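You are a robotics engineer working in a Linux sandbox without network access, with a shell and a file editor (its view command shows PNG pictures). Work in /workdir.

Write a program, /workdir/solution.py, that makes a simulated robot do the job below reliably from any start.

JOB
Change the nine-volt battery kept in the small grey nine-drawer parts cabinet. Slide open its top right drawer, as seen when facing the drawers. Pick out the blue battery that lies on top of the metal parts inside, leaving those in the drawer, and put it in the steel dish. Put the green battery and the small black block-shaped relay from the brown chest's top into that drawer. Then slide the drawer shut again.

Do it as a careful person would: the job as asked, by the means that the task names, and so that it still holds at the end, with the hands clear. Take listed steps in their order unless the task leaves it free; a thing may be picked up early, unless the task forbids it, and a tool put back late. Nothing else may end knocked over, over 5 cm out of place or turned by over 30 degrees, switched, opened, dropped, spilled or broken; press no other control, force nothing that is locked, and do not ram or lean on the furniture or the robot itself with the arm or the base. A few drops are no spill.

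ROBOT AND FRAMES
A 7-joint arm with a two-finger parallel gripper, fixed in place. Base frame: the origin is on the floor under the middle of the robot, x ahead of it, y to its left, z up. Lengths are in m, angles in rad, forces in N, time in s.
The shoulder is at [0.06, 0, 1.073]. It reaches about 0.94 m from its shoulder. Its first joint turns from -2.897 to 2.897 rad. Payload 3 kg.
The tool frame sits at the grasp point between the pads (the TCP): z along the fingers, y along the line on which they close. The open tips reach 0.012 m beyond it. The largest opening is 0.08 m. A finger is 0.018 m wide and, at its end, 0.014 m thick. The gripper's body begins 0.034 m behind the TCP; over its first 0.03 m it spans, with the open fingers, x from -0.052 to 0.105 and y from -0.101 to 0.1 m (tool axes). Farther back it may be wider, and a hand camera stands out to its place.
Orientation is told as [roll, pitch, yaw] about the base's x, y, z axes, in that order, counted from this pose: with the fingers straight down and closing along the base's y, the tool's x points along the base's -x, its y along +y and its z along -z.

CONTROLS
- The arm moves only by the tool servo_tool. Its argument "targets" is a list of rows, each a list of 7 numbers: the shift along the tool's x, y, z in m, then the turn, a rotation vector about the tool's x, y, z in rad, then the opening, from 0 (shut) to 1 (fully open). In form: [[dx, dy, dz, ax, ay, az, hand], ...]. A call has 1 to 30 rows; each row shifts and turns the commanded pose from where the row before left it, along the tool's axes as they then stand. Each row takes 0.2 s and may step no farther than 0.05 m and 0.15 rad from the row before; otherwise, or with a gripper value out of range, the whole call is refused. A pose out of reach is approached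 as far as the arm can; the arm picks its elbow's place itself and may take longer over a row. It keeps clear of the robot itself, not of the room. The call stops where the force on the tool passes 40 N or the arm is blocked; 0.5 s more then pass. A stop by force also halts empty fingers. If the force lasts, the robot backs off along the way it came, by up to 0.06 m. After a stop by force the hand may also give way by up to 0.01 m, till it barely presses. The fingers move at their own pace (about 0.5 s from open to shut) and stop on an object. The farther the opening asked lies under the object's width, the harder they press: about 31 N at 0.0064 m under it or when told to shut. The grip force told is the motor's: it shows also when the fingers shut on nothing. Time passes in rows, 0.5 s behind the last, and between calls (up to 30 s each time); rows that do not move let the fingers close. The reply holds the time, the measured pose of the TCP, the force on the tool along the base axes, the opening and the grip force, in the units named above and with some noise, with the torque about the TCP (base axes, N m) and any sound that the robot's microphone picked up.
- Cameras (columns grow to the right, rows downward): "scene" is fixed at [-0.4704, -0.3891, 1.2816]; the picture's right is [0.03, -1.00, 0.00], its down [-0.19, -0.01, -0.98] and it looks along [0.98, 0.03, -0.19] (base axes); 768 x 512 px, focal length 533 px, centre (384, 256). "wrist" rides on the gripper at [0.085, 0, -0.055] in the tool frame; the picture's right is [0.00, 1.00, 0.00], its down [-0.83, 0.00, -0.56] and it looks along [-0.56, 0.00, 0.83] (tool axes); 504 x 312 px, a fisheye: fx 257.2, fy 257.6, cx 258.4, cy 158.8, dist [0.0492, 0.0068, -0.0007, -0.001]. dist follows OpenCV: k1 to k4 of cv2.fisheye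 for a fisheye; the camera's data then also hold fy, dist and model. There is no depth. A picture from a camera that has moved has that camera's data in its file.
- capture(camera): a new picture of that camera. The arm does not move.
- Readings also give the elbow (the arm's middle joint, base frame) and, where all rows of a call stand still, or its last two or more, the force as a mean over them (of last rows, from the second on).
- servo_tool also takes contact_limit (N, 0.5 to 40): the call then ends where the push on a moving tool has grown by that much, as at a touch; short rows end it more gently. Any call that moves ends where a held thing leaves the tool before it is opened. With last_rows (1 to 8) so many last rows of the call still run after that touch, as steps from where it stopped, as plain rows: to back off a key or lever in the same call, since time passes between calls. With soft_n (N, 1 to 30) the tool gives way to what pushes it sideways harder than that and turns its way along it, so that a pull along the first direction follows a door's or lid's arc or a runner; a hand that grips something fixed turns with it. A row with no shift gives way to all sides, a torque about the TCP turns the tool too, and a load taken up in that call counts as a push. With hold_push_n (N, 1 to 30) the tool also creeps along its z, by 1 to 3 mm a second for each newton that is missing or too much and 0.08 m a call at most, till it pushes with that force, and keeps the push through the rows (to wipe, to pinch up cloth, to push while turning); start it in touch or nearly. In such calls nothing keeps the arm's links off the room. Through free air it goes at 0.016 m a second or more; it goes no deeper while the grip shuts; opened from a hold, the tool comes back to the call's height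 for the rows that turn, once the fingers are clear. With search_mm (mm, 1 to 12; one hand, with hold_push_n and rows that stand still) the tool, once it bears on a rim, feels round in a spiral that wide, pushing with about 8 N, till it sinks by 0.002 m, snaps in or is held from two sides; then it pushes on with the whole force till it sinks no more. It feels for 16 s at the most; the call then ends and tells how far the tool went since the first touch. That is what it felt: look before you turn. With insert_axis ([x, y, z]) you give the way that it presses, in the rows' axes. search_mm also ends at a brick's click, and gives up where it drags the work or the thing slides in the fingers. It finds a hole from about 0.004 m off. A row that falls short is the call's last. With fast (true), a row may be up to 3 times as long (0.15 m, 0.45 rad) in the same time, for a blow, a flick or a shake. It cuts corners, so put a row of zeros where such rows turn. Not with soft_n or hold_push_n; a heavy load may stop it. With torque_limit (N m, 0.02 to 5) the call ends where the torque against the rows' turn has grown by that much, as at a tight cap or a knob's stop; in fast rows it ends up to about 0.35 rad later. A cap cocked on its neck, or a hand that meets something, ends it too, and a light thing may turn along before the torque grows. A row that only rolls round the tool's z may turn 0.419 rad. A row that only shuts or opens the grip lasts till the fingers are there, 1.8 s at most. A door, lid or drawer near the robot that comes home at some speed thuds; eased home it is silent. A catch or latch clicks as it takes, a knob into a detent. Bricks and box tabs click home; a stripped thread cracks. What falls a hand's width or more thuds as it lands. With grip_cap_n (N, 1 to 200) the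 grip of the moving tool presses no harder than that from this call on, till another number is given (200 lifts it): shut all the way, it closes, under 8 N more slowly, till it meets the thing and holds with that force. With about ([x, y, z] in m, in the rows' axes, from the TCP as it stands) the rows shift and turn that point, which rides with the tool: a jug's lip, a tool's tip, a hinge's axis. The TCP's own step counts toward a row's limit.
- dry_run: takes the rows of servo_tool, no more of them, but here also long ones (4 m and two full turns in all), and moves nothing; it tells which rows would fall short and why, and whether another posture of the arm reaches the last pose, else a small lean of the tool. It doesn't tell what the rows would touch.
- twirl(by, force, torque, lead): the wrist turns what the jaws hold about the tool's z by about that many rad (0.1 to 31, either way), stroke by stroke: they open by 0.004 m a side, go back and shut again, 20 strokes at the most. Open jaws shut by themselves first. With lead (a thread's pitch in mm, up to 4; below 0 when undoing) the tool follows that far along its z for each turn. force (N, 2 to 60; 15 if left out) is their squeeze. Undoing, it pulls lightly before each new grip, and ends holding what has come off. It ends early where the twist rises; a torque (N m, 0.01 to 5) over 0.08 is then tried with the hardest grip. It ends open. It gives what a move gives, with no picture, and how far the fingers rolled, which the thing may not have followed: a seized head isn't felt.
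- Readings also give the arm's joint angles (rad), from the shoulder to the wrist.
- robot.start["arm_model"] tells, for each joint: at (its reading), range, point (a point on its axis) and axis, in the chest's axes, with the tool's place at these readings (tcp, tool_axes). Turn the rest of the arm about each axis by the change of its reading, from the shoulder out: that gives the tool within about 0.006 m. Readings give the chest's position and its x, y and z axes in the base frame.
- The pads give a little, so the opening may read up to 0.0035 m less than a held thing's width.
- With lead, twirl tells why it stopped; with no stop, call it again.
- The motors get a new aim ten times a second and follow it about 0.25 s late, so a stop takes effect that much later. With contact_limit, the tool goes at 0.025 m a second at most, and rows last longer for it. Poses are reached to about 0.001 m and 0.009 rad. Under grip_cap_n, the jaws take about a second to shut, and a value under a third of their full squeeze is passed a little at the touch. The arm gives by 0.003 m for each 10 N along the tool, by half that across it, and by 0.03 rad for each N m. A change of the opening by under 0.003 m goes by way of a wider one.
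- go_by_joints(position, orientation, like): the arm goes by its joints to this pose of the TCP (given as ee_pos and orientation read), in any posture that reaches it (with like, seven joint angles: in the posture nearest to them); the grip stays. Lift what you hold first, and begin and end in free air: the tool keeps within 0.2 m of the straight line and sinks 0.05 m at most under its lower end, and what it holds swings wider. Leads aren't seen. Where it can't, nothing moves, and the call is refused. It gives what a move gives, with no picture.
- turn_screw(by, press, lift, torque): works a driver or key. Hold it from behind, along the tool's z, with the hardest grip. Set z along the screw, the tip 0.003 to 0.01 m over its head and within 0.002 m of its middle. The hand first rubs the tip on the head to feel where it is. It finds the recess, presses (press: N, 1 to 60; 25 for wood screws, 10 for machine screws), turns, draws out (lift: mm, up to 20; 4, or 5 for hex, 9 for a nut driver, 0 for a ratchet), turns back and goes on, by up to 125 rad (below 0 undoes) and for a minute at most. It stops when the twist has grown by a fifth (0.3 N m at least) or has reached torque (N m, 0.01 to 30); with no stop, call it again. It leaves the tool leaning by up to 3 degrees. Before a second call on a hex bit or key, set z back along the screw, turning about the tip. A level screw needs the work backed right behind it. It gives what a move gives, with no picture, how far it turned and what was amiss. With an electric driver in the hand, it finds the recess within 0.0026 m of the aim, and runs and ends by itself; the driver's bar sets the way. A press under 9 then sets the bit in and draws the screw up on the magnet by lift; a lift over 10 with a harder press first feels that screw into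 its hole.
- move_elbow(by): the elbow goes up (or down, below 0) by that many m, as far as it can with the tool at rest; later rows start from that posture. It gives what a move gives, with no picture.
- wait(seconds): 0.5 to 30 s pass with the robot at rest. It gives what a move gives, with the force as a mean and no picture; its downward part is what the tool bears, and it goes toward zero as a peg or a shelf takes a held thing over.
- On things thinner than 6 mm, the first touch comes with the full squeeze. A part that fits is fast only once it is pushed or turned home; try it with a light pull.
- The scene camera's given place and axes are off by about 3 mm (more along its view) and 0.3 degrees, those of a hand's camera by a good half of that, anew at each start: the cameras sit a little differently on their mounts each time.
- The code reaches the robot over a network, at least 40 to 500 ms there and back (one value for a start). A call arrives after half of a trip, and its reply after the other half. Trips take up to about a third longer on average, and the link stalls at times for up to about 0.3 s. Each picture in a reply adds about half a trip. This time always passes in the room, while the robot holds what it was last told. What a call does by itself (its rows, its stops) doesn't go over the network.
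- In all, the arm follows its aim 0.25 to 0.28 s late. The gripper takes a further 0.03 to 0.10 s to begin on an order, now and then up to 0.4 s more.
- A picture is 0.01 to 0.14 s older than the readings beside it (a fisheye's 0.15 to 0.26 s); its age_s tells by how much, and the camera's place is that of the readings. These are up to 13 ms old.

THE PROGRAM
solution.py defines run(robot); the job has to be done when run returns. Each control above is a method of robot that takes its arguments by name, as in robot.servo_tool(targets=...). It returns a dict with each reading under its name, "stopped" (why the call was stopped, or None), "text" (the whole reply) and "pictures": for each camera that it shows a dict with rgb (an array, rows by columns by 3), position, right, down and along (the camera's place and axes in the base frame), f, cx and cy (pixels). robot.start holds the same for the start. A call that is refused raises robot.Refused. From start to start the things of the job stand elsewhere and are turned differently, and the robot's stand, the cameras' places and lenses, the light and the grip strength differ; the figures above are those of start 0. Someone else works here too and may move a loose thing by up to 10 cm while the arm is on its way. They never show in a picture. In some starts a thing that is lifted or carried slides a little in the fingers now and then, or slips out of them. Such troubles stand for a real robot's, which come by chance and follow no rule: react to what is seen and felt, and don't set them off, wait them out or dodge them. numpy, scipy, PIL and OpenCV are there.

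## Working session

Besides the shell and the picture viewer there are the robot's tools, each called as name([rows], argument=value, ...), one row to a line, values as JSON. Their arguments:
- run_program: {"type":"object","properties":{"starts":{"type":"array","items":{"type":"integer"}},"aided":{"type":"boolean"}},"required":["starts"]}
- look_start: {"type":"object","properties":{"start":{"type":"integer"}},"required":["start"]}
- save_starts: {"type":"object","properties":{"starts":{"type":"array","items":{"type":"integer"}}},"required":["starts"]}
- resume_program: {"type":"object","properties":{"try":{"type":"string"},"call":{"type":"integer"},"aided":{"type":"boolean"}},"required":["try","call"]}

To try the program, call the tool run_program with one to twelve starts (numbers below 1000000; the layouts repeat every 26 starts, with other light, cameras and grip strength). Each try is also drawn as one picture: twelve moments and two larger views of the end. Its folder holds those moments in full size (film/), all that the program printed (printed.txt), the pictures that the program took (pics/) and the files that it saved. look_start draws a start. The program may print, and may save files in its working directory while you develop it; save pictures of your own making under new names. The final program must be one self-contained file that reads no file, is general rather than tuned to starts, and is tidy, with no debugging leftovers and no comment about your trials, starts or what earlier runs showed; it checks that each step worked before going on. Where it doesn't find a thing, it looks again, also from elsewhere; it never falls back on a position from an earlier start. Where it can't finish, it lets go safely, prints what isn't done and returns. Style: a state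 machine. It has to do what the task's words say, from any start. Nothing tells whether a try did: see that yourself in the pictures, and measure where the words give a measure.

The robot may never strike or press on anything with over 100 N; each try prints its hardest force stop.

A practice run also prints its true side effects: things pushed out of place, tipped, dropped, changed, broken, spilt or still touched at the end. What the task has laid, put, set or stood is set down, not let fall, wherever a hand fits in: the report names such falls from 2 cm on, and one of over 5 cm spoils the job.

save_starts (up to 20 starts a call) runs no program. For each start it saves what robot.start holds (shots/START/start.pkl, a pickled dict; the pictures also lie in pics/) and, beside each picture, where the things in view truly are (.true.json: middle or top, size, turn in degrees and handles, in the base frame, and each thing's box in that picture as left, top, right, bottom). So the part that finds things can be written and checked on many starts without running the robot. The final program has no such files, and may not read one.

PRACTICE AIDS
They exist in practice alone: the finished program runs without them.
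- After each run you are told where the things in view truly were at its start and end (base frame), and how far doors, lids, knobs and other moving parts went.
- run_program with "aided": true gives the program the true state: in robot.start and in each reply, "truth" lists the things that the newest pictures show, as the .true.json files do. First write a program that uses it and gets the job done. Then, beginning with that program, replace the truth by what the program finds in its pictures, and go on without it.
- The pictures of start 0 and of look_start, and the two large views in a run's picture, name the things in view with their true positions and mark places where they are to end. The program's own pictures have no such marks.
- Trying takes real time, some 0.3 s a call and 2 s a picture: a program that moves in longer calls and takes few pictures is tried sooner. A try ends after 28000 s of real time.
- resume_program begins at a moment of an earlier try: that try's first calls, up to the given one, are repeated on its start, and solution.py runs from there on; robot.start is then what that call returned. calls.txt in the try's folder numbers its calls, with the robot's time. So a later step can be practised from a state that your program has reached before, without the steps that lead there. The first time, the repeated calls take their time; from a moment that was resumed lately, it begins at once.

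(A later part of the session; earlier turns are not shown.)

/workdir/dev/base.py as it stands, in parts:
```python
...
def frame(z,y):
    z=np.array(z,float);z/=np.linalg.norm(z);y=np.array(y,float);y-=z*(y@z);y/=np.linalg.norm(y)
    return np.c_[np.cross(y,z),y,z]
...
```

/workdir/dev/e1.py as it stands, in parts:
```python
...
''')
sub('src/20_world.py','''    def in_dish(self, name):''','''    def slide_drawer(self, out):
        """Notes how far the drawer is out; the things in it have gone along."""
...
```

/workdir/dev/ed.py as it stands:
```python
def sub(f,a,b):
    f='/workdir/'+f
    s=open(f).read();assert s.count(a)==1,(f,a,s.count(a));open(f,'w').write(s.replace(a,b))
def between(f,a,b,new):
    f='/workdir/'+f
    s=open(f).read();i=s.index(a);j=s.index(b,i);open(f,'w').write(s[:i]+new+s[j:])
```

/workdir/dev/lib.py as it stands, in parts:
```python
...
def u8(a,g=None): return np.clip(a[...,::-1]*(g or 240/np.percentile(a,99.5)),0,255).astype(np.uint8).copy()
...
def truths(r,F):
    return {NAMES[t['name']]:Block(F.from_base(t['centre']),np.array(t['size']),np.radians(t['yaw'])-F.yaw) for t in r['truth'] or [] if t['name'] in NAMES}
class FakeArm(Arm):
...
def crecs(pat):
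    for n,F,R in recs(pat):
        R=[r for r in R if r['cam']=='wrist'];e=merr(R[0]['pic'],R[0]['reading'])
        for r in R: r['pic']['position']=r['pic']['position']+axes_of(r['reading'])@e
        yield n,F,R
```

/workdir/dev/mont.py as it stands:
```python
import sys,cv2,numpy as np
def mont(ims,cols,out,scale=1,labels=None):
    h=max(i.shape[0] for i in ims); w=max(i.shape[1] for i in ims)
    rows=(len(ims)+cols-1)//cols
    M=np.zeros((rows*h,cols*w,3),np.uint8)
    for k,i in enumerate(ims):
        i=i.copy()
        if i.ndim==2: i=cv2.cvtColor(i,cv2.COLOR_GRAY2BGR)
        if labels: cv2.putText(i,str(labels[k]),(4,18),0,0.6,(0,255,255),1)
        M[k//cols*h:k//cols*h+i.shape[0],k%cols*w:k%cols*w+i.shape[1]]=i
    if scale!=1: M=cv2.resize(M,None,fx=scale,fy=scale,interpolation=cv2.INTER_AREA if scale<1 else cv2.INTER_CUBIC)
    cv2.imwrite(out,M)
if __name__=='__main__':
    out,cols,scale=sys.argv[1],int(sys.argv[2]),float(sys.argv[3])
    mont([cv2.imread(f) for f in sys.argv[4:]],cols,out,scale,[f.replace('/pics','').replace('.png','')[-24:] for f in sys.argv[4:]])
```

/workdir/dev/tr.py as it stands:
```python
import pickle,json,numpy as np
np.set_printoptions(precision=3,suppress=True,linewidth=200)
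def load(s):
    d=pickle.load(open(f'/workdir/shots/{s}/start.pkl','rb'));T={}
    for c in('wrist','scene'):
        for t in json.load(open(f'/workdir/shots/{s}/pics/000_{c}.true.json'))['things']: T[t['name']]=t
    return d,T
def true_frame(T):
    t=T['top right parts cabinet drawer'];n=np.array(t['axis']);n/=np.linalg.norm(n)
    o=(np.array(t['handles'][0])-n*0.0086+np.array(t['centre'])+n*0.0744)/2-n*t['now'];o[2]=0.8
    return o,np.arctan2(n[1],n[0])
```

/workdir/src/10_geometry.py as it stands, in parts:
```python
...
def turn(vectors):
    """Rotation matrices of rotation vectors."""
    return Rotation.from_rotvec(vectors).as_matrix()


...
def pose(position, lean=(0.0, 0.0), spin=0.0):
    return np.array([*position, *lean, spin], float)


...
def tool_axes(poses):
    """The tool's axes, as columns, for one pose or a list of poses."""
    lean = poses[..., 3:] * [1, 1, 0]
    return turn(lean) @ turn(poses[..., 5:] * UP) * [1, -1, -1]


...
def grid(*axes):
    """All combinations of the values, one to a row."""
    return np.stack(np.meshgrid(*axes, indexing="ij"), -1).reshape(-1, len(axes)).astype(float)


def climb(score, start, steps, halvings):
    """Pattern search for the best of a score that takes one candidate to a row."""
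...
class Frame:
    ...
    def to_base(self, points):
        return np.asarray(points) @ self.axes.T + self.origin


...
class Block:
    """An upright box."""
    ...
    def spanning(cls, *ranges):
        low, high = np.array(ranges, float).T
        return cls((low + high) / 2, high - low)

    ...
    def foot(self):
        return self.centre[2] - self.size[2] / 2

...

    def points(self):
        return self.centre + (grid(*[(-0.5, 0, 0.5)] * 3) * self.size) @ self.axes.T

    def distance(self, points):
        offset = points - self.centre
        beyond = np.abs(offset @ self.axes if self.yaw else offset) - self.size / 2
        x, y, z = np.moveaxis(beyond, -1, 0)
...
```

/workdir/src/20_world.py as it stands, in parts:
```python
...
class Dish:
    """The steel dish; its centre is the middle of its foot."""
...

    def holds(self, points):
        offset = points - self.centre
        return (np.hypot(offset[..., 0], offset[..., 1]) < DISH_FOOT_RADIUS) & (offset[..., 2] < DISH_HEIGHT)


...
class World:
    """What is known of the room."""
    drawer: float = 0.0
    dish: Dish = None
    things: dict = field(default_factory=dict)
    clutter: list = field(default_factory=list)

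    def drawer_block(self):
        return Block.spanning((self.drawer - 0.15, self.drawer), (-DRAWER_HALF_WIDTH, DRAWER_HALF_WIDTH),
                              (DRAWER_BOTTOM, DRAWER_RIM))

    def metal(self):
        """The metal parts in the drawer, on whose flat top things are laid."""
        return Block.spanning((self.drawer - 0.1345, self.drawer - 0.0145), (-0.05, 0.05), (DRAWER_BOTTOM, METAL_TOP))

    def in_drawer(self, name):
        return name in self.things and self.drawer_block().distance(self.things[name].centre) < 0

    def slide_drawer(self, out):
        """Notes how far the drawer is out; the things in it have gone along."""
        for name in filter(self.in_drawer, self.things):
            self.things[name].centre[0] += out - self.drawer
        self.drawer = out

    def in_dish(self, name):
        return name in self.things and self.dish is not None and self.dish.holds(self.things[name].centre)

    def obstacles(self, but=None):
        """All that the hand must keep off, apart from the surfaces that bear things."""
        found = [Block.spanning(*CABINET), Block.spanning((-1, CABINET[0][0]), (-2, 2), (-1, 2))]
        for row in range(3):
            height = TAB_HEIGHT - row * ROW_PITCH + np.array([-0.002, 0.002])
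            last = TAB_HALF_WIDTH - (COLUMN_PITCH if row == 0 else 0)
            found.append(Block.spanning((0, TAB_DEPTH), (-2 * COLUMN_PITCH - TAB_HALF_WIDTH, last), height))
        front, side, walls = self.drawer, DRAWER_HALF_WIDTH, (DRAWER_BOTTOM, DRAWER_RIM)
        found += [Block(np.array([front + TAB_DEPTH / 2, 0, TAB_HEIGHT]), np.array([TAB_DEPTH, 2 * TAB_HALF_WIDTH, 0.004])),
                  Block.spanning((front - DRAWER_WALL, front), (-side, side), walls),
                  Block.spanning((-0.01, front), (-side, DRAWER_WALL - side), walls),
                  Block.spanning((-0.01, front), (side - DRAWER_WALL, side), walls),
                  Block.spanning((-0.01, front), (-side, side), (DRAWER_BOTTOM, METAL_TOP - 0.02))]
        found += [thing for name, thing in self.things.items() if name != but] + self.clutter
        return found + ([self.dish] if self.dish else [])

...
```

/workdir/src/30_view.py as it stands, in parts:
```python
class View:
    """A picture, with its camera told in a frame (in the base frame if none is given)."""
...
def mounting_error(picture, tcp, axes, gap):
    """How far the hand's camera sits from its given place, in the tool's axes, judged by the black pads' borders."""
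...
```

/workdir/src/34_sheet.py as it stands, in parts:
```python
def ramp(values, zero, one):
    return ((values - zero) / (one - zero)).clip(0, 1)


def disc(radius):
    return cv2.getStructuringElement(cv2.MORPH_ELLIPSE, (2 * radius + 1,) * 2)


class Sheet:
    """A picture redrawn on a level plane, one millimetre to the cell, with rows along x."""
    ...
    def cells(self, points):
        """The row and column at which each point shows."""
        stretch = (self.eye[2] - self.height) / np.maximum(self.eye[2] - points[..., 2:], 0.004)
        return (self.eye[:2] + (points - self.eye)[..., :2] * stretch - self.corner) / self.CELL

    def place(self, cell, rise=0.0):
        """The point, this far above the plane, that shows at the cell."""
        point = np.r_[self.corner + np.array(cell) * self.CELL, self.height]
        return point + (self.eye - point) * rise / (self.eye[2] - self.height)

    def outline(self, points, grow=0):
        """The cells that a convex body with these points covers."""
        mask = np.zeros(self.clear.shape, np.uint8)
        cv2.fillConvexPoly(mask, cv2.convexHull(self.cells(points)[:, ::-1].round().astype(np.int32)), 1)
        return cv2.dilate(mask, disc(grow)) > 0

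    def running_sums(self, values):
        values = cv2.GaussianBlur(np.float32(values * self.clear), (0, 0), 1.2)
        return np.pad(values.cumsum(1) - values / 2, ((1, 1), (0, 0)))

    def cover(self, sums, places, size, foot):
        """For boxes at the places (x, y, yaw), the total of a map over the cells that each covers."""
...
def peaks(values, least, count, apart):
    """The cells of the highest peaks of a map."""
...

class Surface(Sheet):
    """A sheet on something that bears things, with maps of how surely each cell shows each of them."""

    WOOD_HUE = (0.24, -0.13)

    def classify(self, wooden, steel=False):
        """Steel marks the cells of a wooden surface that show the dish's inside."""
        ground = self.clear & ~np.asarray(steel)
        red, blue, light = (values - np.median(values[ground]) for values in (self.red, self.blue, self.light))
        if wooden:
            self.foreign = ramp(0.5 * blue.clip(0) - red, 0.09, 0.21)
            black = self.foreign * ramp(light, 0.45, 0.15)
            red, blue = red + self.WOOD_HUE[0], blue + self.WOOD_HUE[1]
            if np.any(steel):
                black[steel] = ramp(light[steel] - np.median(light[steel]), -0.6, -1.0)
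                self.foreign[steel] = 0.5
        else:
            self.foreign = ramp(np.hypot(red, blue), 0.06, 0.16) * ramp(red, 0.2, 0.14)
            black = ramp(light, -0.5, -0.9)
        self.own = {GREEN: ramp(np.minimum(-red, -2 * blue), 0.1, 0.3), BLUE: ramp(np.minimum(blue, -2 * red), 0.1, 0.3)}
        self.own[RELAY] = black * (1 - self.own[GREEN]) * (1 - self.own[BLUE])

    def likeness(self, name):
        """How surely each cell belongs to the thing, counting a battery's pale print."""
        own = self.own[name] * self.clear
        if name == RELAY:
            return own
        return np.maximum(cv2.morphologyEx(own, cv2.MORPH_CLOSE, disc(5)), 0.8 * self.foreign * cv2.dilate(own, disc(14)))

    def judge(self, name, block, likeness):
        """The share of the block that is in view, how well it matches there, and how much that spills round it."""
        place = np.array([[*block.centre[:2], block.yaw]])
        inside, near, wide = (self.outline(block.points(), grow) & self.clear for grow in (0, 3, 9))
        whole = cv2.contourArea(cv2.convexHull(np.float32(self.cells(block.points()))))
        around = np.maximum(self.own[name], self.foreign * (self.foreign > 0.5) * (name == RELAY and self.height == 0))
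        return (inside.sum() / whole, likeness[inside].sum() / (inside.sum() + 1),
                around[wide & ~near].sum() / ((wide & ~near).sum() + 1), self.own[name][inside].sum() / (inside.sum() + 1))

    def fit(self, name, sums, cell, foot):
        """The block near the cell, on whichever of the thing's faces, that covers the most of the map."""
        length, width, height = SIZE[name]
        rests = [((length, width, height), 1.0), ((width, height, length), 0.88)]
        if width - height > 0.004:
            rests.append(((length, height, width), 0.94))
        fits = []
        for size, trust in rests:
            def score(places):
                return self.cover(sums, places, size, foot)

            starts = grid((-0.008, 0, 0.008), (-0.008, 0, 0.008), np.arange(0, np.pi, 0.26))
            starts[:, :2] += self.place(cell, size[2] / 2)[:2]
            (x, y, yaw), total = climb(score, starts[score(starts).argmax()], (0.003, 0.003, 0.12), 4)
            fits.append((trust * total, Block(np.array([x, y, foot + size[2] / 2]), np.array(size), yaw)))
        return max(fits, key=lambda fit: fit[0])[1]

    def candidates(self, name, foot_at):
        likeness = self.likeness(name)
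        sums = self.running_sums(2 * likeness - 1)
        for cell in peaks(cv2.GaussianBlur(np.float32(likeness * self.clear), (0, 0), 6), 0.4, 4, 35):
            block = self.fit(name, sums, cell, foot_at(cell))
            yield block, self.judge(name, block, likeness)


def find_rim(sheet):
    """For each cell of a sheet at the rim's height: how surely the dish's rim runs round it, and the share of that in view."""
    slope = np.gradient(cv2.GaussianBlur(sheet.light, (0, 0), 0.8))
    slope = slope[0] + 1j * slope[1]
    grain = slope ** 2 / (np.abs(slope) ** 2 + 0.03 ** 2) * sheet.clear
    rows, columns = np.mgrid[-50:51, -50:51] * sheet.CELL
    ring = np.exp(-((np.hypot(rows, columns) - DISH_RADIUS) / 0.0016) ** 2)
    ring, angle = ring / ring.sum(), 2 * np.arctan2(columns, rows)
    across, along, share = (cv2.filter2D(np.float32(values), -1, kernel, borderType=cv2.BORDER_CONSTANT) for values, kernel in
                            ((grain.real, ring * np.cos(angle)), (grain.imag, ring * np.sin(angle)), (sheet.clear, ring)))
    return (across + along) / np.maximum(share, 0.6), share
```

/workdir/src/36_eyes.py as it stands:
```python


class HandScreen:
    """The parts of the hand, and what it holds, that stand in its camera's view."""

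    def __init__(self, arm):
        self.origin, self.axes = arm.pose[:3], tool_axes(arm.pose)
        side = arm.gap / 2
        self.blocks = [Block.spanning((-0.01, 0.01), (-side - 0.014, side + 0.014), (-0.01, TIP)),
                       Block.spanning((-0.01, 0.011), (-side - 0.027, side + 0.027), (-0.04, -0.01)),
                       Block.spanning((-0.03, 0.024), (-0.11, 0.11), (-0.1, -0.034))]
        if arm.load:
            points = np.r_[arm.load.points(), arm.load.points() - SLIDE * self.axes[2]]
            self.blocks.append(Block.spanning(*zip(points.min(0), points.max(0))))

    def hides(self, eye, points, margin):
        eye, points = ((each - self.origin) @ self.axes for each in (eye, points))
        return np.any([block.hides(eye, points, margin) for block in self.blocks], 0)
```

```bash
cd /workdir && python - <<'E'
import sys;sys.path.insert(0,'dev')
from ed import *
between('src/34_sheet.py','class Surface(Sheet):','    def fit(self','''class Surface(Sheet):
    """A sheet on something that bears things, with maps of how surely each cell shows each of them."""

    WOOD_HUE = (0.24, -0.13)

    def __init__(self, view, area, height, screens):
        super().__init__(view, area, height, screens)
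        self.in_view = self.clear.sum() > (4000 if height else 12000)
        red, blue, light = (values - (np.median(values[self.clear]) if self.in_view else 0)
                            for values in (self.red, self.blue, self.light))
        if height:
            self.foreign = ramp(np.hypot(red, blue), 0.06, 0.16) * ramp(red, 0.2, 0.14)
            self.bulk = black = ramp(light, -0.5, -0.9)
        else:
            self.bulk = self.foreign = ramp(0.5 * blue.clip(0) - red, 0.09, 0.21)
            black = self.foreign * ramp(light, 0.45, 0.15)
            red, blue = red + self.WOOD_HUE[0], blue + self.WOOD_HUE[1]
        self.own = {GREEN: ramp(np.minimum(-red, -2 * blue), 0.1, 0.3), BLUE: ramp(np.minimum(blue, -2 * red), 0.1, 0.3)}
        self.own[RELAY] = black * (1 - self.own[GREEN]) * (1 - self.own[BLUE])
        self.foot = np.full(self.clear.shape, height, float)

    def add_dish(self, dish):
        """The dish's outside hides the wood, and its inside is steel."""
        inside = self.outline(dish.points()[:, 1], -3) & self.clear
        self.clear &= inside | ~self.outline(dish.points(), 5)
        if inside.any():
            self.own[RELAY][inside] = ramp(self.light[inside] - np.median(self.light[inside]), -0.7, -1.1)
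            self.foreign[inside] = 0.6
            self.bulk = np.where(inside, self.own[RELAY], self.bulk)
            self.foot[inside] = DISH_WALL

    def likeness(self, name):
        """How surely each cell belongs to the thing, counting a battery's pale print."""
        own = np.float32(self.own[name] * self.clear)
        if name == RELAY:
            return own
        return self.clear * np.maximum(cv2.morphologyEx(own, cv2.MORPH_CLOSE, disc(5)),
                                       0.9 * self.foreign * cv2.dilate(own, np.ones((27, 27))))

    def judge(self, name, block, likeness):
        """The share of the block that is in view, how well it matches there, and how much that spills round it."""
        inside, near, wide = (self.outline(block.points(), grow) & self.clear for grow in (0, 3, 9))
        whole = cv2.contourArea(cv2.convexHull(np.float32(self.cells(block.points()))))
        around = (self.bulk if name == RELAY else self.own[name])[wide & ~near]
        return inside.sum() / whole, likeness[inside].sum() / (inside.sum() + 1), around.sum() / (around.size + 1)

''')
between('src/34_sheet.py','    def candidates(self','def find_rim','''    def find(self, name, old):
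        """The thing's block, if it shows; and whether it is plainly gone from its old place."""
        likeness = self.likeness(name)
        sums, best, least = self.running_sums(2 * likeness - 1), None, 0.5
        for cell in peaks(cv2.GaussianBlur(likeness, (0, 0), 6), 0.4, 4, 35):
            block = self.fit(name, sums, cell, self.foot[cell])
            share, match, spill = self.judge(name, block, likeness)
            DEBUG.append((name, block, share, match, spill))
            if share > 0.5 and match - 2 * spill > least:
                best, least = block, match - 2 * spill
        share, match, _ = self.judge(name, old, likeness) if old and abs(old.foot - self.height) < 0.02 else (0, 0, 0)
        return best, share > 0.5 and match < 0.3


DEBUG = []


''')
sub('src/34_sheet.py','''cv2.convexHull(self.cells(points)[:, ::-1].round().astype(np.int32)), 1)
        return cv2.dilate(mask, disc(grow)) > 0''','''cv2.convexHull(self.cells(points.reshape(-1, 3))[:, ::-1].round().astype(np.int32)), 1)
        return (cv2.dilate if grow > 0 else cv2.erode)(mask, disc(abs(grow))) > 0''')
sub('src/20_world.py','''    def holds(self, points):''','''    def points(self):
        """Pairs of points all round: one at the foot, one on the rim."""
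        side = np.array([(DISH_FOOT_RADIUS, 0, 0), (DISH_RADIUS, 0, DISH_HEIGHT)])
        return self.centre + side @ turn(np.radians(np.arange(0, 360, 15))[:, None] * UP)

    def holds(self, points):''')
E
cat >> src/36_eyes.py <<'E'


class Eyes:
    """Keeps the world up to date from the hand's camera."""

    def __init__(self, arm, world):
        self.arm, self.world = arm, world
        self.mounting = np.zeros(3)
        self.occupied = False
        self.sought = [GREEN, RELAY]
        self.seen = set()

    def picture(self):
        """A picture from the hand, with the camera's place put right."""
        arm = self.arm
        picture, axes = arm.picture("wrist"), arm.frame.axes @ tool_axes(arm.pose)
        if arm.gap > FULL_GAP - 0.005:
            self.mounting = mounting_error(picture, arm.frame.to_base(arm.pose[:3]), axes, arm.gap)
        return {**picture, "position": picture["position"] + axes @ self.mounting}

    def look(self):
        world, view, self.seen = self.world, View(self.picture(), self.arm.frame), set()
        front, side = world.drawer, DRAWER_HALF_WIDTH
        screens = [(HandScreen(self.arm), 0.003), (Block.spanning(*CABINET), 0.003),
                   (Block.spanning((front - DRAWER_WALL, front), (-side, side), (DRAWER_BOTTOM, DRAWER_RIM)), 0.001)]
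        if front > 0.06 and view.eye[2] > DRAWER_RIM:
            self.find_things(Surface(view, ((0, front - 0.012), (-0.052, 0.052)), METAL_TOP, screens), SIZE)
        screens += [(world.drawer_block(), 0.006), (world.tab(), 0.003)]
        chest = Surface(view, np.add(CHEST_TOP, (0.006, -0.006)), 0.0, screens)
        self.find_dish(Sheet(view, CHEST_TOP, DISH_HEIGHT, screens), chest)
        if chest.in_view:
            if world.dish:
                chest.add_dish(world.dish)
            self.find_things(chest, [name for name in self.sought if not world.in_drawer(name)])
            self.find_clutter(chest)

    def find_things(self, surface, names):
        things, load = self.world.things, self.arm.load
        for name in names:
            if surface.in_view and not (load and load.name == name):
                block, gone = surface.find(name, things.get(name))
                if block:
                    things[name] = block
                    self.seen.add(name)
                    surface.clear &= ~surface.outline(block.points(), 1)
                    if name not in self.sought:
                        self.sought.insert(0, name)
                elif gone:
                    del things[name]

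    def find_dish(self, sheet, chest):
        """The dish is a round rim; it counts the more where it was before, or where it rings no wood."""
        world = self.world
        roundness, shares = find_rim(sheet)
        best, least = None, 0.65
        for cell in peaks(roundness, 0.4, 4, 25):
            dish = Dish(sheet.place(cell) * [1, 1, 0])
            inside = chest.outline(dish.points()[:, 1]) & chest.clear
            steel = inside.sum() > 2000 and (chest.foreign - chest.own[GREEN])[inside].mean() > 0.65
            known = world.dish is not None and np.linalg.norm(world.dish.centre - dish.centre) < 0.01
            DEBUG.append((DISH, dish, shares[cell], roundness[cell], steel))
            if roundness[cell] + 0.2 * (steel or known) > least:
                best, least = dish, roundness[cell] + 0.2 * (steel or known)
        if best:
            world.dish = best
            self.seen.add(DISH)
        elif world.dish:
            cell = tuple(sheet.cells(world.dish.centre + DISH_HEIGHT * UP).astype(int))
            if shares[cell] > 0.45 and roundness[cell] < 0.3:
                world.dish = None

    def find_clutter(self, chest):
        """All else that stands on the chest becomes an obstacle."""
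        world = self.world
        points = chest.corner + np.moveaxis(np.indices(chest.clear.shape), 0, -1) * chest.CELL
        steep = np.linalg.norm(points - chest.eye[:2], axis=2) < 1.8 * chest.eye[2]
        foreign = chest.foreign > 0.9
        occupied = np.where(chest.clear & (steep | ~foreign), foreign, self.occupied)
        for known in [*world.things.values(), world.dish]:
            if known and known.centre[2] < DISH_HEIGHT:
                occupied &= ~chest.outline(np.stack([known.points(), known.points() * [1, 1, 0]]), 8)
        self.occupied = occupied
        blobs, _ = cv2.findContours(cv2.morphologyEx(np.uint8(occupied), cv2.MORPH_OPEN, disc(4)),
                                    cv2.RETR_EXTERNAL, cv2.CHAIN_APPROX_SIMPLE)
        world.clutter = [Block(chest.place(centre) + 0.01 * UP, np.r_[np.multiply(size, chest.CELL), 0.02], np.radians(angle))
                         for centre, size, angle in (cv2.minAreaRect(blob[..., ::-1]) for blob in blobs)]
E
python - <<'E'
import sys;sys.path.insert(0,'dev')
from ed import *
sub('src/20_world.py','''    def metal(self):''','''    def tab(self):
        return Block(np.array([self.drawer + TAB_DEPTH / 2, 0, TAB_HEIGHT]), np.array([TAB_DEPTH, 2 * TAB_HALF_WIDTH, 0.004]))

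    def metal(self):''')
sub('src/20_world.py','''[Block(np.array([front + TAB_DEPTH / 2, 0, TAB_HEIGHT]), np.array([TAB_DEPTH, 2 * TAB_HALF_WIDTH, 0.004])),
                  Block''','''[self.tab(), Block''')
E
cd dev && cat > replay.py <<'E'
from lib import *
import time
t0=time.time();C=[];E={};N=0
for n,F,R in crecs(sys.argv[1]):
    w=World();e=Eyes(None,w);T={};n=n[1:3]+'_'+n[9:]
    for k,r in enumerate(R):
        T.update(truths(r,F));e.arm=FakeArm(r,F);e.picture=lambda:r['pic'];w.slide_drawer(r['drawer'])
        if k<2: continue
        if r['load']: w.things.pop(r['load']['name'],0)
        DEBUG.clear();had=set(w.things)|({DISH} if w.dish else set());e.look();N+=1;v=View(r['pic'],F)
        def geo(m): d=T[m].centre-v.eye;return np.linalg.norm(d),np.degrees(np.arcsin(-d[2]/np.linalg.norm(d)))
        for m,b,*q in DEBUG:
            C.append((n,k,m,m in T and np.linalg.norm((b.centre-T[m].centre)[:2])<.02 and abs(b.centre[2]-T[m].centre[2])<.05,*q,*b.centre))
        for m in e.seen:
            if m not in T: print('FALSE',n,k,m);continue
            b=w.dish if m==DISH else w.things[m];d=(b.centre-T[m].centre)@T[m].axes*1e3
            y=0 if m==DISH else (np.degrees(b.yaw-T[m].yaw)+90)%180-90;h=0 if m==DISH else 1e3*(b.size[2]-T[m].size[2])
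            E.setdefault(m,[]).append(np.abs([d[0],d[1],y]))
            if np.hypot(*d[:2])>7 or abs(y)>20 or abs(h)>3: print('OFF',n,k,m[:5],d[:2].round(),'y%d h%d'%(y,h),'d%.2f e%d'%geo(m),'z%.3f'%T[m].foot)
        for m in had-set(w.things)-({DISH} if w.dish else set()): print('GONE',n,k,m)
        cl=[c for c in w.clutter if np.linalg.norm(c.centre[:2]-[.15,-.36])>.06 and c.centre[1]>-.6]
        if cl: print('CLUT',n,k,*[f'{c.centre[:2].round(2)}{(c.size[:2]*1e3).round()}' for c in cl[:3]])
print(N,'looks',(time.time()-t0)/N)
for m in E: print(m,len(E[m]),np.median(E[m],0).round(1),np.percentile(E[m],90,0).round(1))
pickle.dump(C,open('/tmp/C.pkl','wb'))
for m in(BLUE,GREEN,RELAY):
    t=sorted((round(c[5]-2*c[6],2),c[0],c[1]) for c in C if c[2]==m and c[3] and c[4]>.5);f=sorted((round(c[5]-2*c[6],2),c[0],c[1]) for c in C if c[2]==m and not c[3] and c[4]>.5)
    print(m,'true low',*['%.2f@%s:%d'%x for x in t[:7]],'| false high',*['%.2f@%s:%d'%x for x in f[-4:]])
print('dish false',*['%.2f/%d@%s:%d'%x for x in sorted((c[5],c[6],c[0],c[1]) for c in C if c[2]==DISH and not c[3])[-4:]],'steel',sum(c[6] for c in C if c[2]==DISH and not c[3]))
E
python replay.py '00[56]*' > /tmp/o.txt; grep -c CLUT /tmp/o.txt; grep -v CLUT /tmp/o.txt | tail -50; grep CLUT /tmp/o.txt | awk '!s[$2]++' 
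```

```text
35
OFF 05_2 5 green [-13.   2.] y0 h0 d0.10 e43 z-0.000
OFF 05_2 15 blue  [-165. -507.] y10 h0 d0.28 e25 z0.004
OFF 05_7 11 blue  [-10.  -4.] y-11 h0 d0.22 e30 z0.004
OFF 05_7 12 blue  [1. 1.] y-88 h0 d0.39 e75 z0.004
OFF 05_7 13 blue  [0. 1.] y-88 h0 d0.39 e75 z0.004
OFF 05_7 14 blue  [-15.   0.] y88 h0 d0.32 e39 z0.004
OFF 05_8 9 green [-7.  2.] y1 h0 d0.35 e22 z-0.000
OFF 05_8 10 green [-7.  1.] y1 h0 d0.35 e22 z-0.000
OFF 05_8 13 green [-7. -5.] y1 h28 d0.16 e79 z0.258
OFF 06_0 6 green [-181.  267.] y-79 h0 d0.43 e18 z-0.000
OFF 06_0 7 green [-182.  267.] y-81 h0 d0.43 e17 z-0.000
OFF 06_11 18 blue  [-16.  -0.] y89 h0 d0.28 e48 z0.004
OFF 06_13 2 relay [160. -89.] y18 h0 d0.21 e44 z0.000
OFF 06_13 7 blue  [-20.  -0.] y50 h0 d0.15 e32 z0.004
OFF 06_13 14 blue  [-11.   2.] y-60 h0 d0.33 e37 z0.004
OFF 06_17 3 relay [9. 2.] y12 h0 d0.34 e37 z0.000
GONE 06_17 5 relay
OFF 06_17 12 relay [-3. -4.] y21 h0 d0.24 e34 z0.000
OFF 06_17 12 green [-166.  280.] y-63 h0 d0.28 e28 z-0.000
OFF 06_17 13 relay [-4. -5.] y24 h0 d0.24 e34 z0.000
OFF 06_17 13 green [-166.  280.] y-63 h0 d0.28 e28 z-0.000
OFF 06_17 19 blue  [-8. -1.] y9 h0 d0.44 e67 z0.004
OFF 06_17 20 green [  77. -324.] y-11 h0 d0.16 e79 z0.258
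OFF 06_17 21 blue  [-13.  -4.] y76 h0 d0.15 e53 z0.004
OFF 06_17 21 green [  88. -320.] y-51 h28 d0.28 e-28 z0.258
OFF 06_17 24 blue  [-3. -5.] y-21 h0 d0.24 e60 z0.004
OFF 06_22 6 green [-180.  183.] y50 h0 d0.18 e49 z-0.000
OFF 06_22 7 relay [ 2. -2.] y28 h0 d0.23 e34 z0.000
OFF 06_22 7 green [-180.  182.] y48 h0 d0.17 e49 z-0.000
OFF 06_22 8 green [-175.  199.] y-48 h0 d0.15 e55 z-0.000
OFF 06_3 7 blue  [-7.  1.] y0 h0 d0.15 e46 z0.004
OFF 06_3 14 blue  [-3.  2.] y27 h0 d0.41 e59 z0.004
OFF 06_3 15 blue  [-14.   1.] y-87 h0 d0.31 e40 z0.004
OFF 06_5 16 blue  [-12.   0.] y0 h0 d0.39 e72 z0.004
OFF 06_5 17 blue  [-12.  -1.] y0 h0 d0.39 e72 z0.004
162 looks 0.12983267689928596
dish 83 [0.9 0.8 0. ] [2.5 2.  0. ]
green battery 85 [2.3 0.6 1. ] [ 51.5 111.5  16. ]
relay 62 [0.8 0.6 3. ] [ 3.2  2.3 17. ]
blue battery 49 [4.2 0.5 0.9] [13.   1.9 78.5]
blue battery true low 0.56@05_7:12 0.59@05_7:13 0.64@05_2:11 0.64@05_2:18 0.64@05_2:18 0.66@05_2:11 0.68@06_17:13 | false high 0.72@06_13:7 0.88@05_2:15 0.92@05_2:15 0.92@05_2:15
green battery true low 0.57@06_5:11 0.59@05_2:11 0.62@05_2:10 0.74@05_7:2 0.74@05_7:2 0.75@05_7:2 0.75@05_7:4 | false high 0.89@06_17:20 0.90@06_22:8 0.91@06_22:8 0.91@06_22:8
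relay true low 0.34@06_17:5 0.34@06_3:11 0.55@06_17:15 0.56@05_2:17 0.56@06_17:17 0.57@06_17:11 0.58@06_17:10 | false high 0.59@05_8:2 0.60@05_8:3 0.60@06_8:3 0.78@06_13:2
dish false 0.48/0@05_2:4 0.50/0@06_11:14 0.50/1@06_22:5 0.51/0@06_3:11 steel 5
CLUT 05_8 3 [ 0.04 -0.38][28. 23.] [ 0.   -0.43][34. 22.]
CLUT 06_0 2 [ 0.26 -0.22][17. 11.]
CLUT 06_11 2 [0.09 0.02][13. 13.] [ 0.09 -0.06][26.  9.]
CLUT 06_13 2 [0.19 0.07][18. 25.]
CLUT 06_17 5 [0.11 0.  ][50. 25.]
CLUT 06_22 2 [ 0.1  -0.02][23. 18.]
CLUT 06_3 2 [ 0.09 -0.17][43. 24.]
CLUT 06_8 3 [ 0.04 -0.38][31. 26.] [ 0.   -0.43][41. 25.]
```

```bash
cd /workdir/dev && cat > show.py <<'E'
from lib import *
ims=[];L=[]
for a in sys.argv[1:]:
    rn,k=a.split(':');k=int(k);t,s=rn.split('_')
    n,F,R=next(crecs(f'*{t}_start{s}'));r=R[k];v=View(r['pic'],F);w=World(drawer=r['drawer'])
    sc=[(HandScreen(FakeArm(r,F)),.003),(Block.spanning(*CABINET),.003),(w.drawer_block(),.006)]
    S=Surface(v,np.add(CHEST_TOP,(.006,-.006)),0.,sc)
    m=np.dstack([S.own[BLUE],S.own[GREEN],S.own[RELAY]])*170+S.foreign[...,None]*85;m[~S.clear]=(40,20,20)
    ims+=[u8(v.rgb,2),np.uint8(m[110:,250:][::-1,::-1])[:312]];L+=[a,'']
mont(ims,4,'m1.png',.75,L)
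E
python show.py 06_22:6 06_0:6 05_2:15 06_13:2 06_3:2 06_11:2 06_8:3 06_17:20
```

```text
(no output)
```

View /workdir/dev/m1.png

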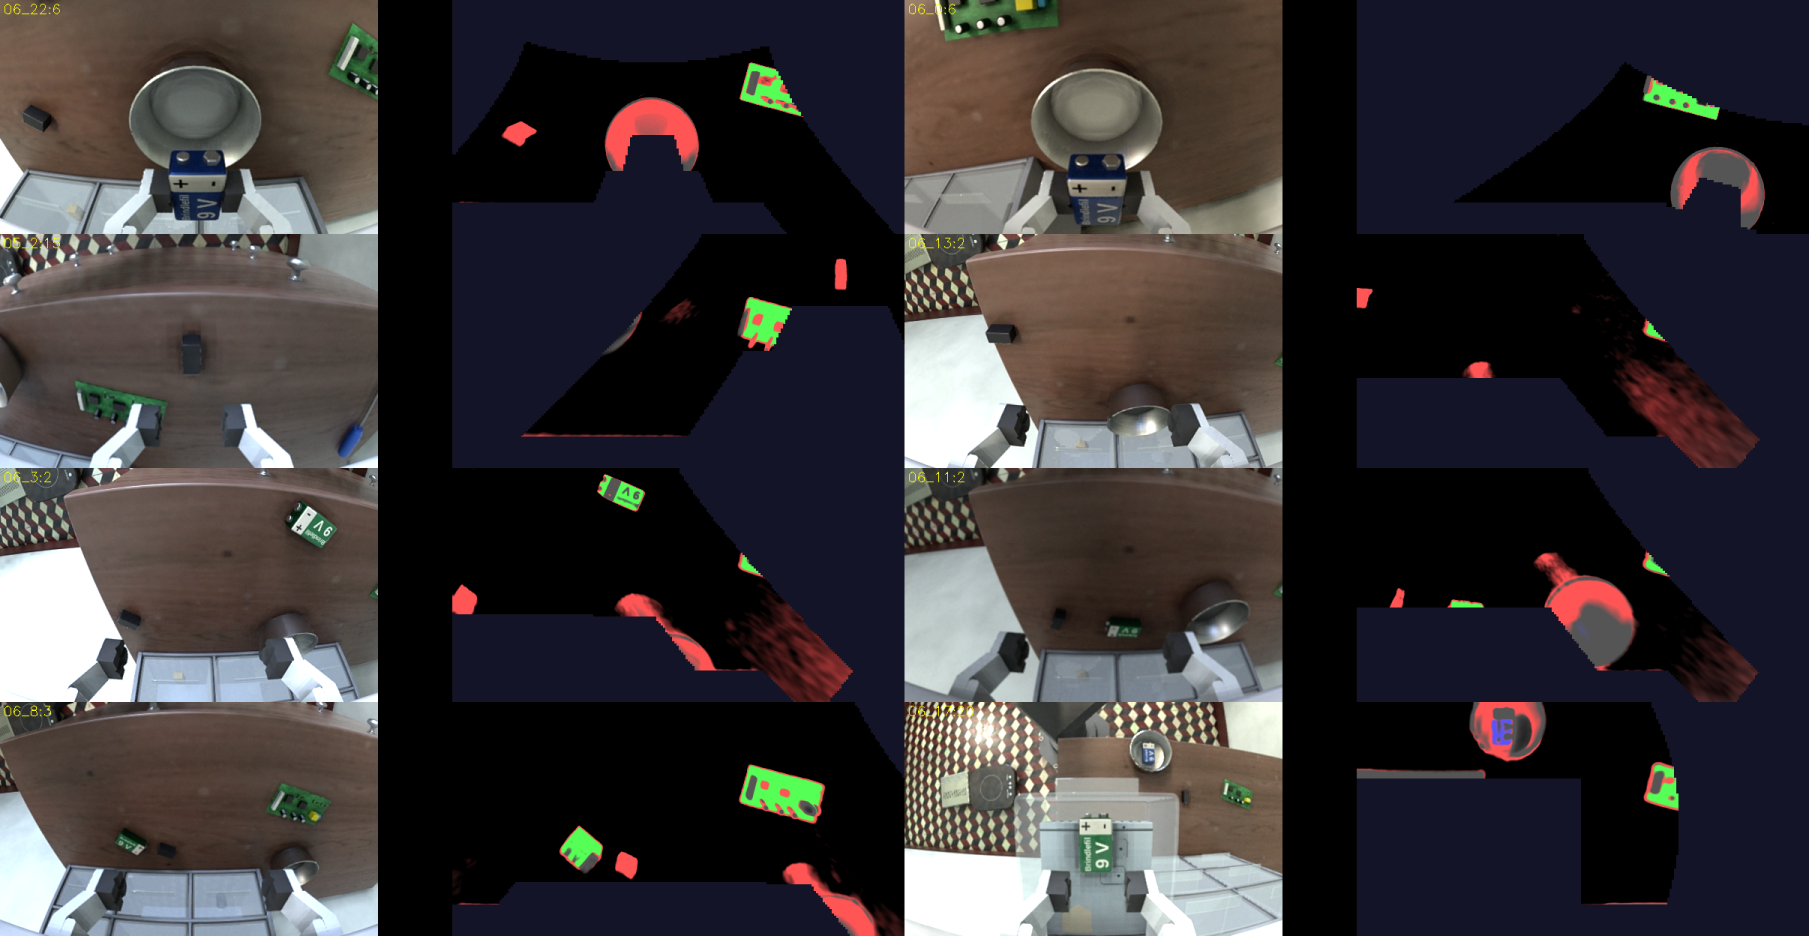

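```bash
cd /workdir && python - <<'E'
import sys;sys.path.insert(0,'dev')
from ed import *
S='src/34_sheet.py'
between(S,'    def judge(self','DEBUG = []','''    def judge(self, name, block, likeness):
        """The share of the block in view, its match there, the spill round it, and the share of its place that is hidden."""
        inside, near, wide = (self.outline(block.points(), grow) for grow in (0, 3, 9))
        whole = cv2.contourArea(cv2.convexHull(np.float32(self.cells(block.points()))))
        within = likeness[inside & self.clear]
        around = (self.bulk if name == RELAY else self.own[name])[wide & ~near & self.clear]
        return (within.size / whole, within.sum() / (within.size + 1), around.sum() / (around.size + 1),
                (wide & self.hidden).sum() / (wide.sum() + 1))

    def fit(self, sums, cell, size):
        """The block of this size near the cell that covers the most of a map, and how much that is."""
        def score(places):
            return self.cover(sums, places, size, self.foot[cell])

        starts = grid((-0.008, 0, 0.008), (-0.008, 0, 0.008), np.arange(0, np.pi, 0.26))
        starts[:, :2] += self.place(cell, size[2] / 2)[:2]
        (x, y, yaw), total = climb(score, starts[score(starts).argmax()], (0.003, 0.003, 0.12), 4)
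        return Block(np.array([x, y, self.foot[cell] + size[2] / 2]), np.array(size), yaw), total

    def find(self, name, old, plausible):
        """The thing's block, if it shows; and whether it is plainly gone from its old place."""
        likeness, (length, width, height) = self.likeness(name), SIZE[name]
        sums, best, least = self.running_sums(2 * likeness - 1), None, 0.45
        for cell in peaks(cv2.GaussianBlur(likeness, (0, 0), 6), 0.4, 5, 35):
            if not plausible(self.place(cell)):
                continue
            block, total = self.fit(sums, cell, old.size if old else SIZE[name])
            if self.judge(name, block, likeness)[0] > 0.85:
                rests = {(length, width, height): 1, (length, height, width): 0.95, (width, height, length): 0.88}
                for size, trust in rests.items():
                    other, other_total = self.fit(sums, cell, size) if abs(size[2] - block.size[2]) > 0.004 else (None, 0)
                    if other and trust * other_total > total:
                        block, total = other, other_total
            share, match, spill, hidden = self.judge(name, block, likeness)
            expected = self.foot[cell] > 0 or old and np.linalg.norm(old.centre - block.centre) < 0.02
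            if share > 0.3 and expected or share > 0.55 and hidden < 0.08: DEBUG.append((name, block, 1, match, spill))
            if (share > 0.3 if expected else share > 0.55 and hidden < 0.08) and match - 1.5 * spill > least:
                best, least = block, match - 1.5 * spill
        share, match, *_ = self.judge(name, old, likeness) if old and abs(old.foot - self.height) < 0.02 else (0, 0)
        return best, share > 0.5 and match < 0.3


''')
sub(S,'''        self.foot = np.full(self.clear.shape, height, float)
''','''        self.foot = np.full(self.clear.shape, height, float)
        self.hidden = ~self.clear & ~self.outline(grid(*CABINET[:2], [height]), 12)
''')
Y='src/36_eyes.py'
between(Y,"        side = arm.gap / 2\n","        if arm.load:",'''        self.blocks = [Block.spanning((-0.03, 0.024), (-0.11, 0.11), (-0.1, -0.034))]
        for side, (ys, zs) in itertools.product((-1, 1), (((0, 0.015), (-0.01, TIP)), ((0.009, 0.027), (-0.04, -0.01)))):
            self.blocks.append(Block.spanning((-0.01, 0.01), sorted(side * np.add(ys, arm.gap / 2)), zs))
''')
sub(Y,"        self.sought = [GREEN, RELAY]\n","")
sub(Y,"[name for name in self.sought if not","[name for name in SIZE if not")
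between(Y,"    def find_things(","    def find_dish(",'''    def find_things(self, surface, names):
        """A thing is sought near where it lay; a lost one, round where it was lost."""
        world, load = self.world, self.arm.load
        for name in names:
            if not surface.in_view or load and load.name == name:
                continue
            old = world.things.get(name)
            centre, reach = (old.centre, 0.15) if old else (world.lost_at.get(name), 0.32)
            block, gone = surface.find(name, old, lambda point: centre is None or np.linalg.norm((point - centre)[:2]) < reach)
            if block:
                world.things[name] = block
                self.seen.add(name)
                surface.clear &= ~surface.outline(block.points(), 1)
            elif gone:
                world.lose(name, old.centre)

''')
sub('src/20_world.py','''    clutter: list = field(default_factory=list)
''','''    clutter: list = field(default_factory=list)
    lost_at: dict = field(default_factory=lambda: {BLUE: METAL_TOP * UP})

    def lose(self, name, point):
        self.things.pop(name, None)
        self.lost_at[name] = point
''')
sub('dev/replay.py',"w.things.pop(r['load']['name'],0)","w.lose(r['load']['name'],e.arm.pose[:3])")
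sub('dev/replay.py',"            E.setdefault(m,[]).append(np.abs([d[0],d[1],y]))\n","            if m==BLUE and abs(T[m].foot-.004)<.002 and w.in_dish(m): E.setdefault('indish',[]).append(np.abs([d[0],d[1],y]));continue\n            E.setdefault(m+' near'*int(geo(m)[0]<.17)+' metal'*int(T[m].foot>.2),[]).append(np.abs([d[0],d[1],y]))\n")
E
cd dev; sed -i 's/c\[5\]-2\*c\[6\]/c[5]-1.5*c[6]/g' replay.py; python replay.py '00[56]*' > /tmp/o.txt; grep -c CLUT /tmp/o.txt; grep -v CLUT /tmp/o.txt | tail -50; grep CLUT /tmp/o.txt | awk '!s[$2]++'
```

```text
30
OFF 05_2 5 green [-13.   2.] y0 h0 d0.10 e43 z-0.000
OFF 05_2 17 green [-4.  5.] y-25 h0 d0.18 e42 z0.258
OFF 05_8 9 green [-7.  2.] y1 h0 d0.35 e22 z-0.000
OFF 05_8 10 green [-7.  1.] y1 h0 d0.35 e22 z-0.000
OFF 06_13 4 green [112. -39.] y-76 h0 d0.48 e52 z-0.000
OFF 06_13 5 green [109. -41.] y-73 h0 d0.48 e51 z-0.000
OFF 06_17 3 relay [9. 2.] y12 h0 d0.34 e37 z0.000
GONE 06_17 5 relay
OFF 06_17 12 relay [-3. -4.] y20 h0 d0.24 e34 z0.000
OFF 06_22 7 relay [ 2. -2.] y28 h0 d0.23 e34 z0.000
OFF 06_22 13 green [5. 6.] y-12 h0 d0.19 e21 z0.258
OFF 06_5 9 green [-110.   71.] y71 h0 d0.46 e56 z-0.000
162 looks 0.14677701025833317
relay 35 [1.3 0.7 7.2] [ 3.2  2.3 17. ]
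dish 58 [1.1 0.8 0. ] [2.6 2.1 0. ]
green battery 41 [2.3 0.4 1.6] [7.  1.8 4.3]
relay near 21 [0.6 0.3 0.9] [1.3 1.3 4. ]
green battery near 23 [1.8 0.7 0.6] [3.3 1.9 1. ]
blue battery near metal 18 [3.2 0.5 0.4] [4.1 0.8 0.7]
dish near 27 [0.5 0.3 0. ] [1.2 1.1 0. ]
indish 32 [6.3 0.7 9.4] [16.3  3.3 88.8]
green battery near metal 14 [2.2 0.8 1.2] [4.7 1.3 3.8]
relay near metal 9 [1.2 0.6 2.1] [2.6 1.8 4.9]
green battery metal 8 [3.8 1.3 3.3] [ 4.8  5.4 20.4]
blue battery metal 2 [3.9 0.8 2.1] [4.5 1.  3.5]
blue battery true low 0.55@06_22:8 0.56@05_7:12 0.59@05_7:13 0.63@06_0:14 0.64@05_7:7 0.65@05_2:11 0.65@05_2:18 | false high 0.72@06_13:7
green battery true low 0.61@05_2:11 0.62@05_2:10 0.68@06_22:13 0.76@05_7:4 0.76@06_17:7 0.76@06_17:20 0.77@05_2:17 | false high 0.55@05_7:4 0.80@06_13:8 0.80@06_13:8 0.80@06_13:8
relay true low 0.47@06_3:11 0.55@06_17:15 0.56@06_17:17 0.57@06_17:11 0.58@06_17:10 0.63@05_7:3 0.64@06_11:9 | false high -0.26@05_2:7 -0.05@06_13:2 0.47@05_8:6 0.48@05_8:6
dish false 0.52/0@06_5:7 0.53/0@06_0:8 0.57/0@06_22:11 0.58/0@06_11:14 steel 5
CLUT 05_8 3 [ 0.04 -0.38][28. 24.] [ 0.   -0.44][31. 20.]
CLUT 06_0 2 [ 0.26 -0.22][17. 12.]
CLUT 06_13 2 [0.19 0.07][18. 25.]
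CLUT 06_17 5 [0.11 0.  ][47. 25.]
CLUT 06_3 2 [ 0.09 -0.17][41. 27.]
CLUT 06_5 10 [ 0.22 -0.25][59. 31.]
CLUT 06_8 3 [ 0.04 -0.38][31. 27.] [ 0.   -0.43][37. 22.]
```

```bash
cd /workdir && python - <<'E'
import sys;sys.path.insert(0,'dev')
from ed import *
S='src/34_sheet.py'
between(S,'    def judge(self','    def fit(self','''    def match(self, block, likeness):
        """The share of the block that is in view, and how like the thing that part is."""
        within = likeness[self.outline(block.points()) & self.clear]
        whole = cv2.contourArea(cv2.convexHull(np.float32(self.cells(block.points()))))
        return within.size / whole, within.sum() / (within.size + 1)

    def stands_alone(self, block, bulk):
        """Whether the block can't be a part of something larger."""
        inside, wide = self.outline(block.points()), self.outline(block.points(), 9)
        _, labels, stats, _ = cv2.connectedComponentsWithStats(np.uint8((bulk > 0.5) & self.clear | inside))
        return stats[labels[inside].max(), cv2.CC_STAT_AREA] < 1.6 * inside.sum() and self.hidden[wide].mean() < 0.08

''')
between(S,'    def find(self','DEBUG = []','''    def fit_any_face(self, name, likeness, cell, size):
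        """As fit, but a thing in full view may turn out to rest on another face."""
        sums, (length, width, height) = self.running_sums(2 * likeness - 1), SIZE[name]
        block, total = self.fit(sums, cell, size)
        if self.match(block, likeness)[0] > 0.85:
            for rest, trust in (((length, width, height), 1), ((length, height, width), 0.95), ((width, height, length), 0.88)):
                if abs(rest[2] - size[2]) > 0.004:
                    other, other_total = self.fit(sums, cell, rest)
                    if trust * other_total > total:
                        block, total = other, other_total
        return block

    def find(self, name, old, plausible):
        """The thing's block, if it shows; and whether it is plainly gone from its old place."""
        likeness, best, least = self.likeness(name), None, 0.55
        for cell in peaks(cv2.GaussianBlur(likeness, (0, 0), 6), 0.4, 6, 35):
            if plausible(self.place(cell)):
                block = self.fit_any_face(name, likeness, cell, old.size if old else SIZE[name])
                share, match = self.match(block, likeness)
                stayed = old is not None and np.linalg.norm(old.centre - block.centre) < 0.02
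                enough = share > 0.3 if self.foot[cell] else share > 0.5 and stayed or (
                    share > 0.4 and self.stands_alone(block, self.foreign if name == RELAY else likeness))
                if enough: DEBUG.append((name, block, 1, match, 0))
                if enough and match + 0.1 * stayed > least:
                    best, least = block, match + 0.1 * stayed
        share, match = self.match(old, likeness) if old and abs(old.foot - self.height) < 0.02 else (0, 0)
        return best, share > 0.5 and match < 0.3


''')
sub(S,"self.bulk = black","black");sub(S,"self.bulk = self.foreign","self.foreign");sub(S,"            self.bulk = np.where(inside, self.own[RELAY], self.bulk)\n","")
sub(S,"                self.foreign[inside]" if 0 else "self.foreign[inside] = 0.6","self.foreign[inside] = 0.65")
E
cd dev; python replay.py '00[56]*' > /tmp/o.txt; grep -c CLUT /tmp/o.txt; grep -v CLUT /tmp/o.txt | tail -50; grep CLUT /tmp/o.txt | awk '!s[$2]++'
```

```text
22
OFF 05_2 5 green [-13.   2.] y0 h0 d0.10 e43 z-0.000
OFF 05_2 17 green [-4.  5.] y-25 h0 d0.18 e42 z0.258
OFF 05_7 8 green [-74.   4.] y-52 h8 d0.15 e54 z-0.000
OFF 05_8 9 green [-7.  2.] y1 h0 d0.35 e22 z-0.000
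OFF 05_8 10 green [-7.  1.] y1 h0 d0.35 e22 z-0.000
OFF 06_17 3 relay [9. 2.] y12 h0 d0.34 e37 z0.000
GONE 06_17 5 relay
OFF 06_17 12 relay [-3. -4.] y20 h0 d0.24 e34 z0.000
OFF 06_22 7 relay [ 2. -2.] y28 h0 d0.23 e34 z0.000
OFF 06_22 13 green [5. 6.] y-12 h0 d0.19 e21 z0.258
OFF 06_5 10 green [-1. -8.] y-47 h0 d0.18 e50 z-0.000
OFF 06_5 11 green [ -8. -10.] y-86 h0 d0.17 e49 z-0.000
162 looks 0.12222245298785928
dish 58 [1.1 0.8 0. ] [2.6 2.1 0. ]
relay 36 [1.3 0.7 6.7] [ 3.4  2.3 17. ]
green battery 40 [2.1 0.4 1.6] [3.9 1.5 4.2]
relay near 22 [0.7 0.3 1. ] [1.3 1.2 4.2]
green battery near 24 [1.8 0.9 0.6] [3.4 2.  1.3]
blue battery near metal 18 [3.2 0.5 0.4] [4.1 0.8 0.7]
dish near 27 [0.5 0.3 0. ] [1.2 1.1 0. ]
indish 32 [ 6.4  1.  15.5] [16.9  3.1 88.9]
green battery near metal 14 [2.2 0.8 1.2] [4.7 1.3 3.8]
relay near metal 9 [1.2 0.6 2.1] [2.6 1.8 4.9]
green battery metal 8 [3.8 1.3 3.3] [ 4.8  5.4 20.4]
blue battery metal 2 [3.9 0.8 2.1] [4.5 1.  3.5]
blue battery true low 0.60@06_22:8 0.61@05_7:12 0.63@05_7:13 0.66@05_2:11 0.66@05_7:7 0.68@05_2:18 0.68@05_2:18 | false high 0.68@06_3:8 0.74@06_13:7
green battery true low 0.61@05_2:11 0.62@05_2:10 0.62@05_2:10 0.68@06_22:13 0.76@06_17:7 0.76@06_17:20 0.77@05_7:4 | false high 0.93@05_7:8 0.93@05_7:8 0.93@05_7:8 0.93@05_7:8
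relay true low 0.55@06_17:15 0.56@06_17:17 0.57@06_17:11 0.58@06_17:10 0.63@05_7:3 0.64@06_11:9 0.64@06_11:10 | false high 0.36@06_13:2
dish false 0.52/0@06_5:7 0.53/0@06_0:8 0.57/0@06_22:11 0.58/0@06_11:14 steel 5
CLUT 05_7 8 [ 0.13 -0.24][11.  9.] [ 0.14 -0.28][31. 37.]
CLUT 05_8 3 [ 0.04 -0.38][28. 24.] [ 0.   -0.44][31. 20.]
CLUT 06_0 2 [ 0.26 -0.22][17. 12.]
CLUT 06_17 5 [0.11 0.  ][47. 25.]
CLUT 06_3 2 [ 0.09 -0.17][41. 27.]
CLUT 06_8 3 [ 0.04 -0.38][31. 27.] [ 0.   -0.43][37. 22.]
```

```bash
cd /workdir/dev && python show.py 05_7:8 06_5:10 06_17:15 06_17:10 06_11:9 05_2:10
```

```text
(no output)
```

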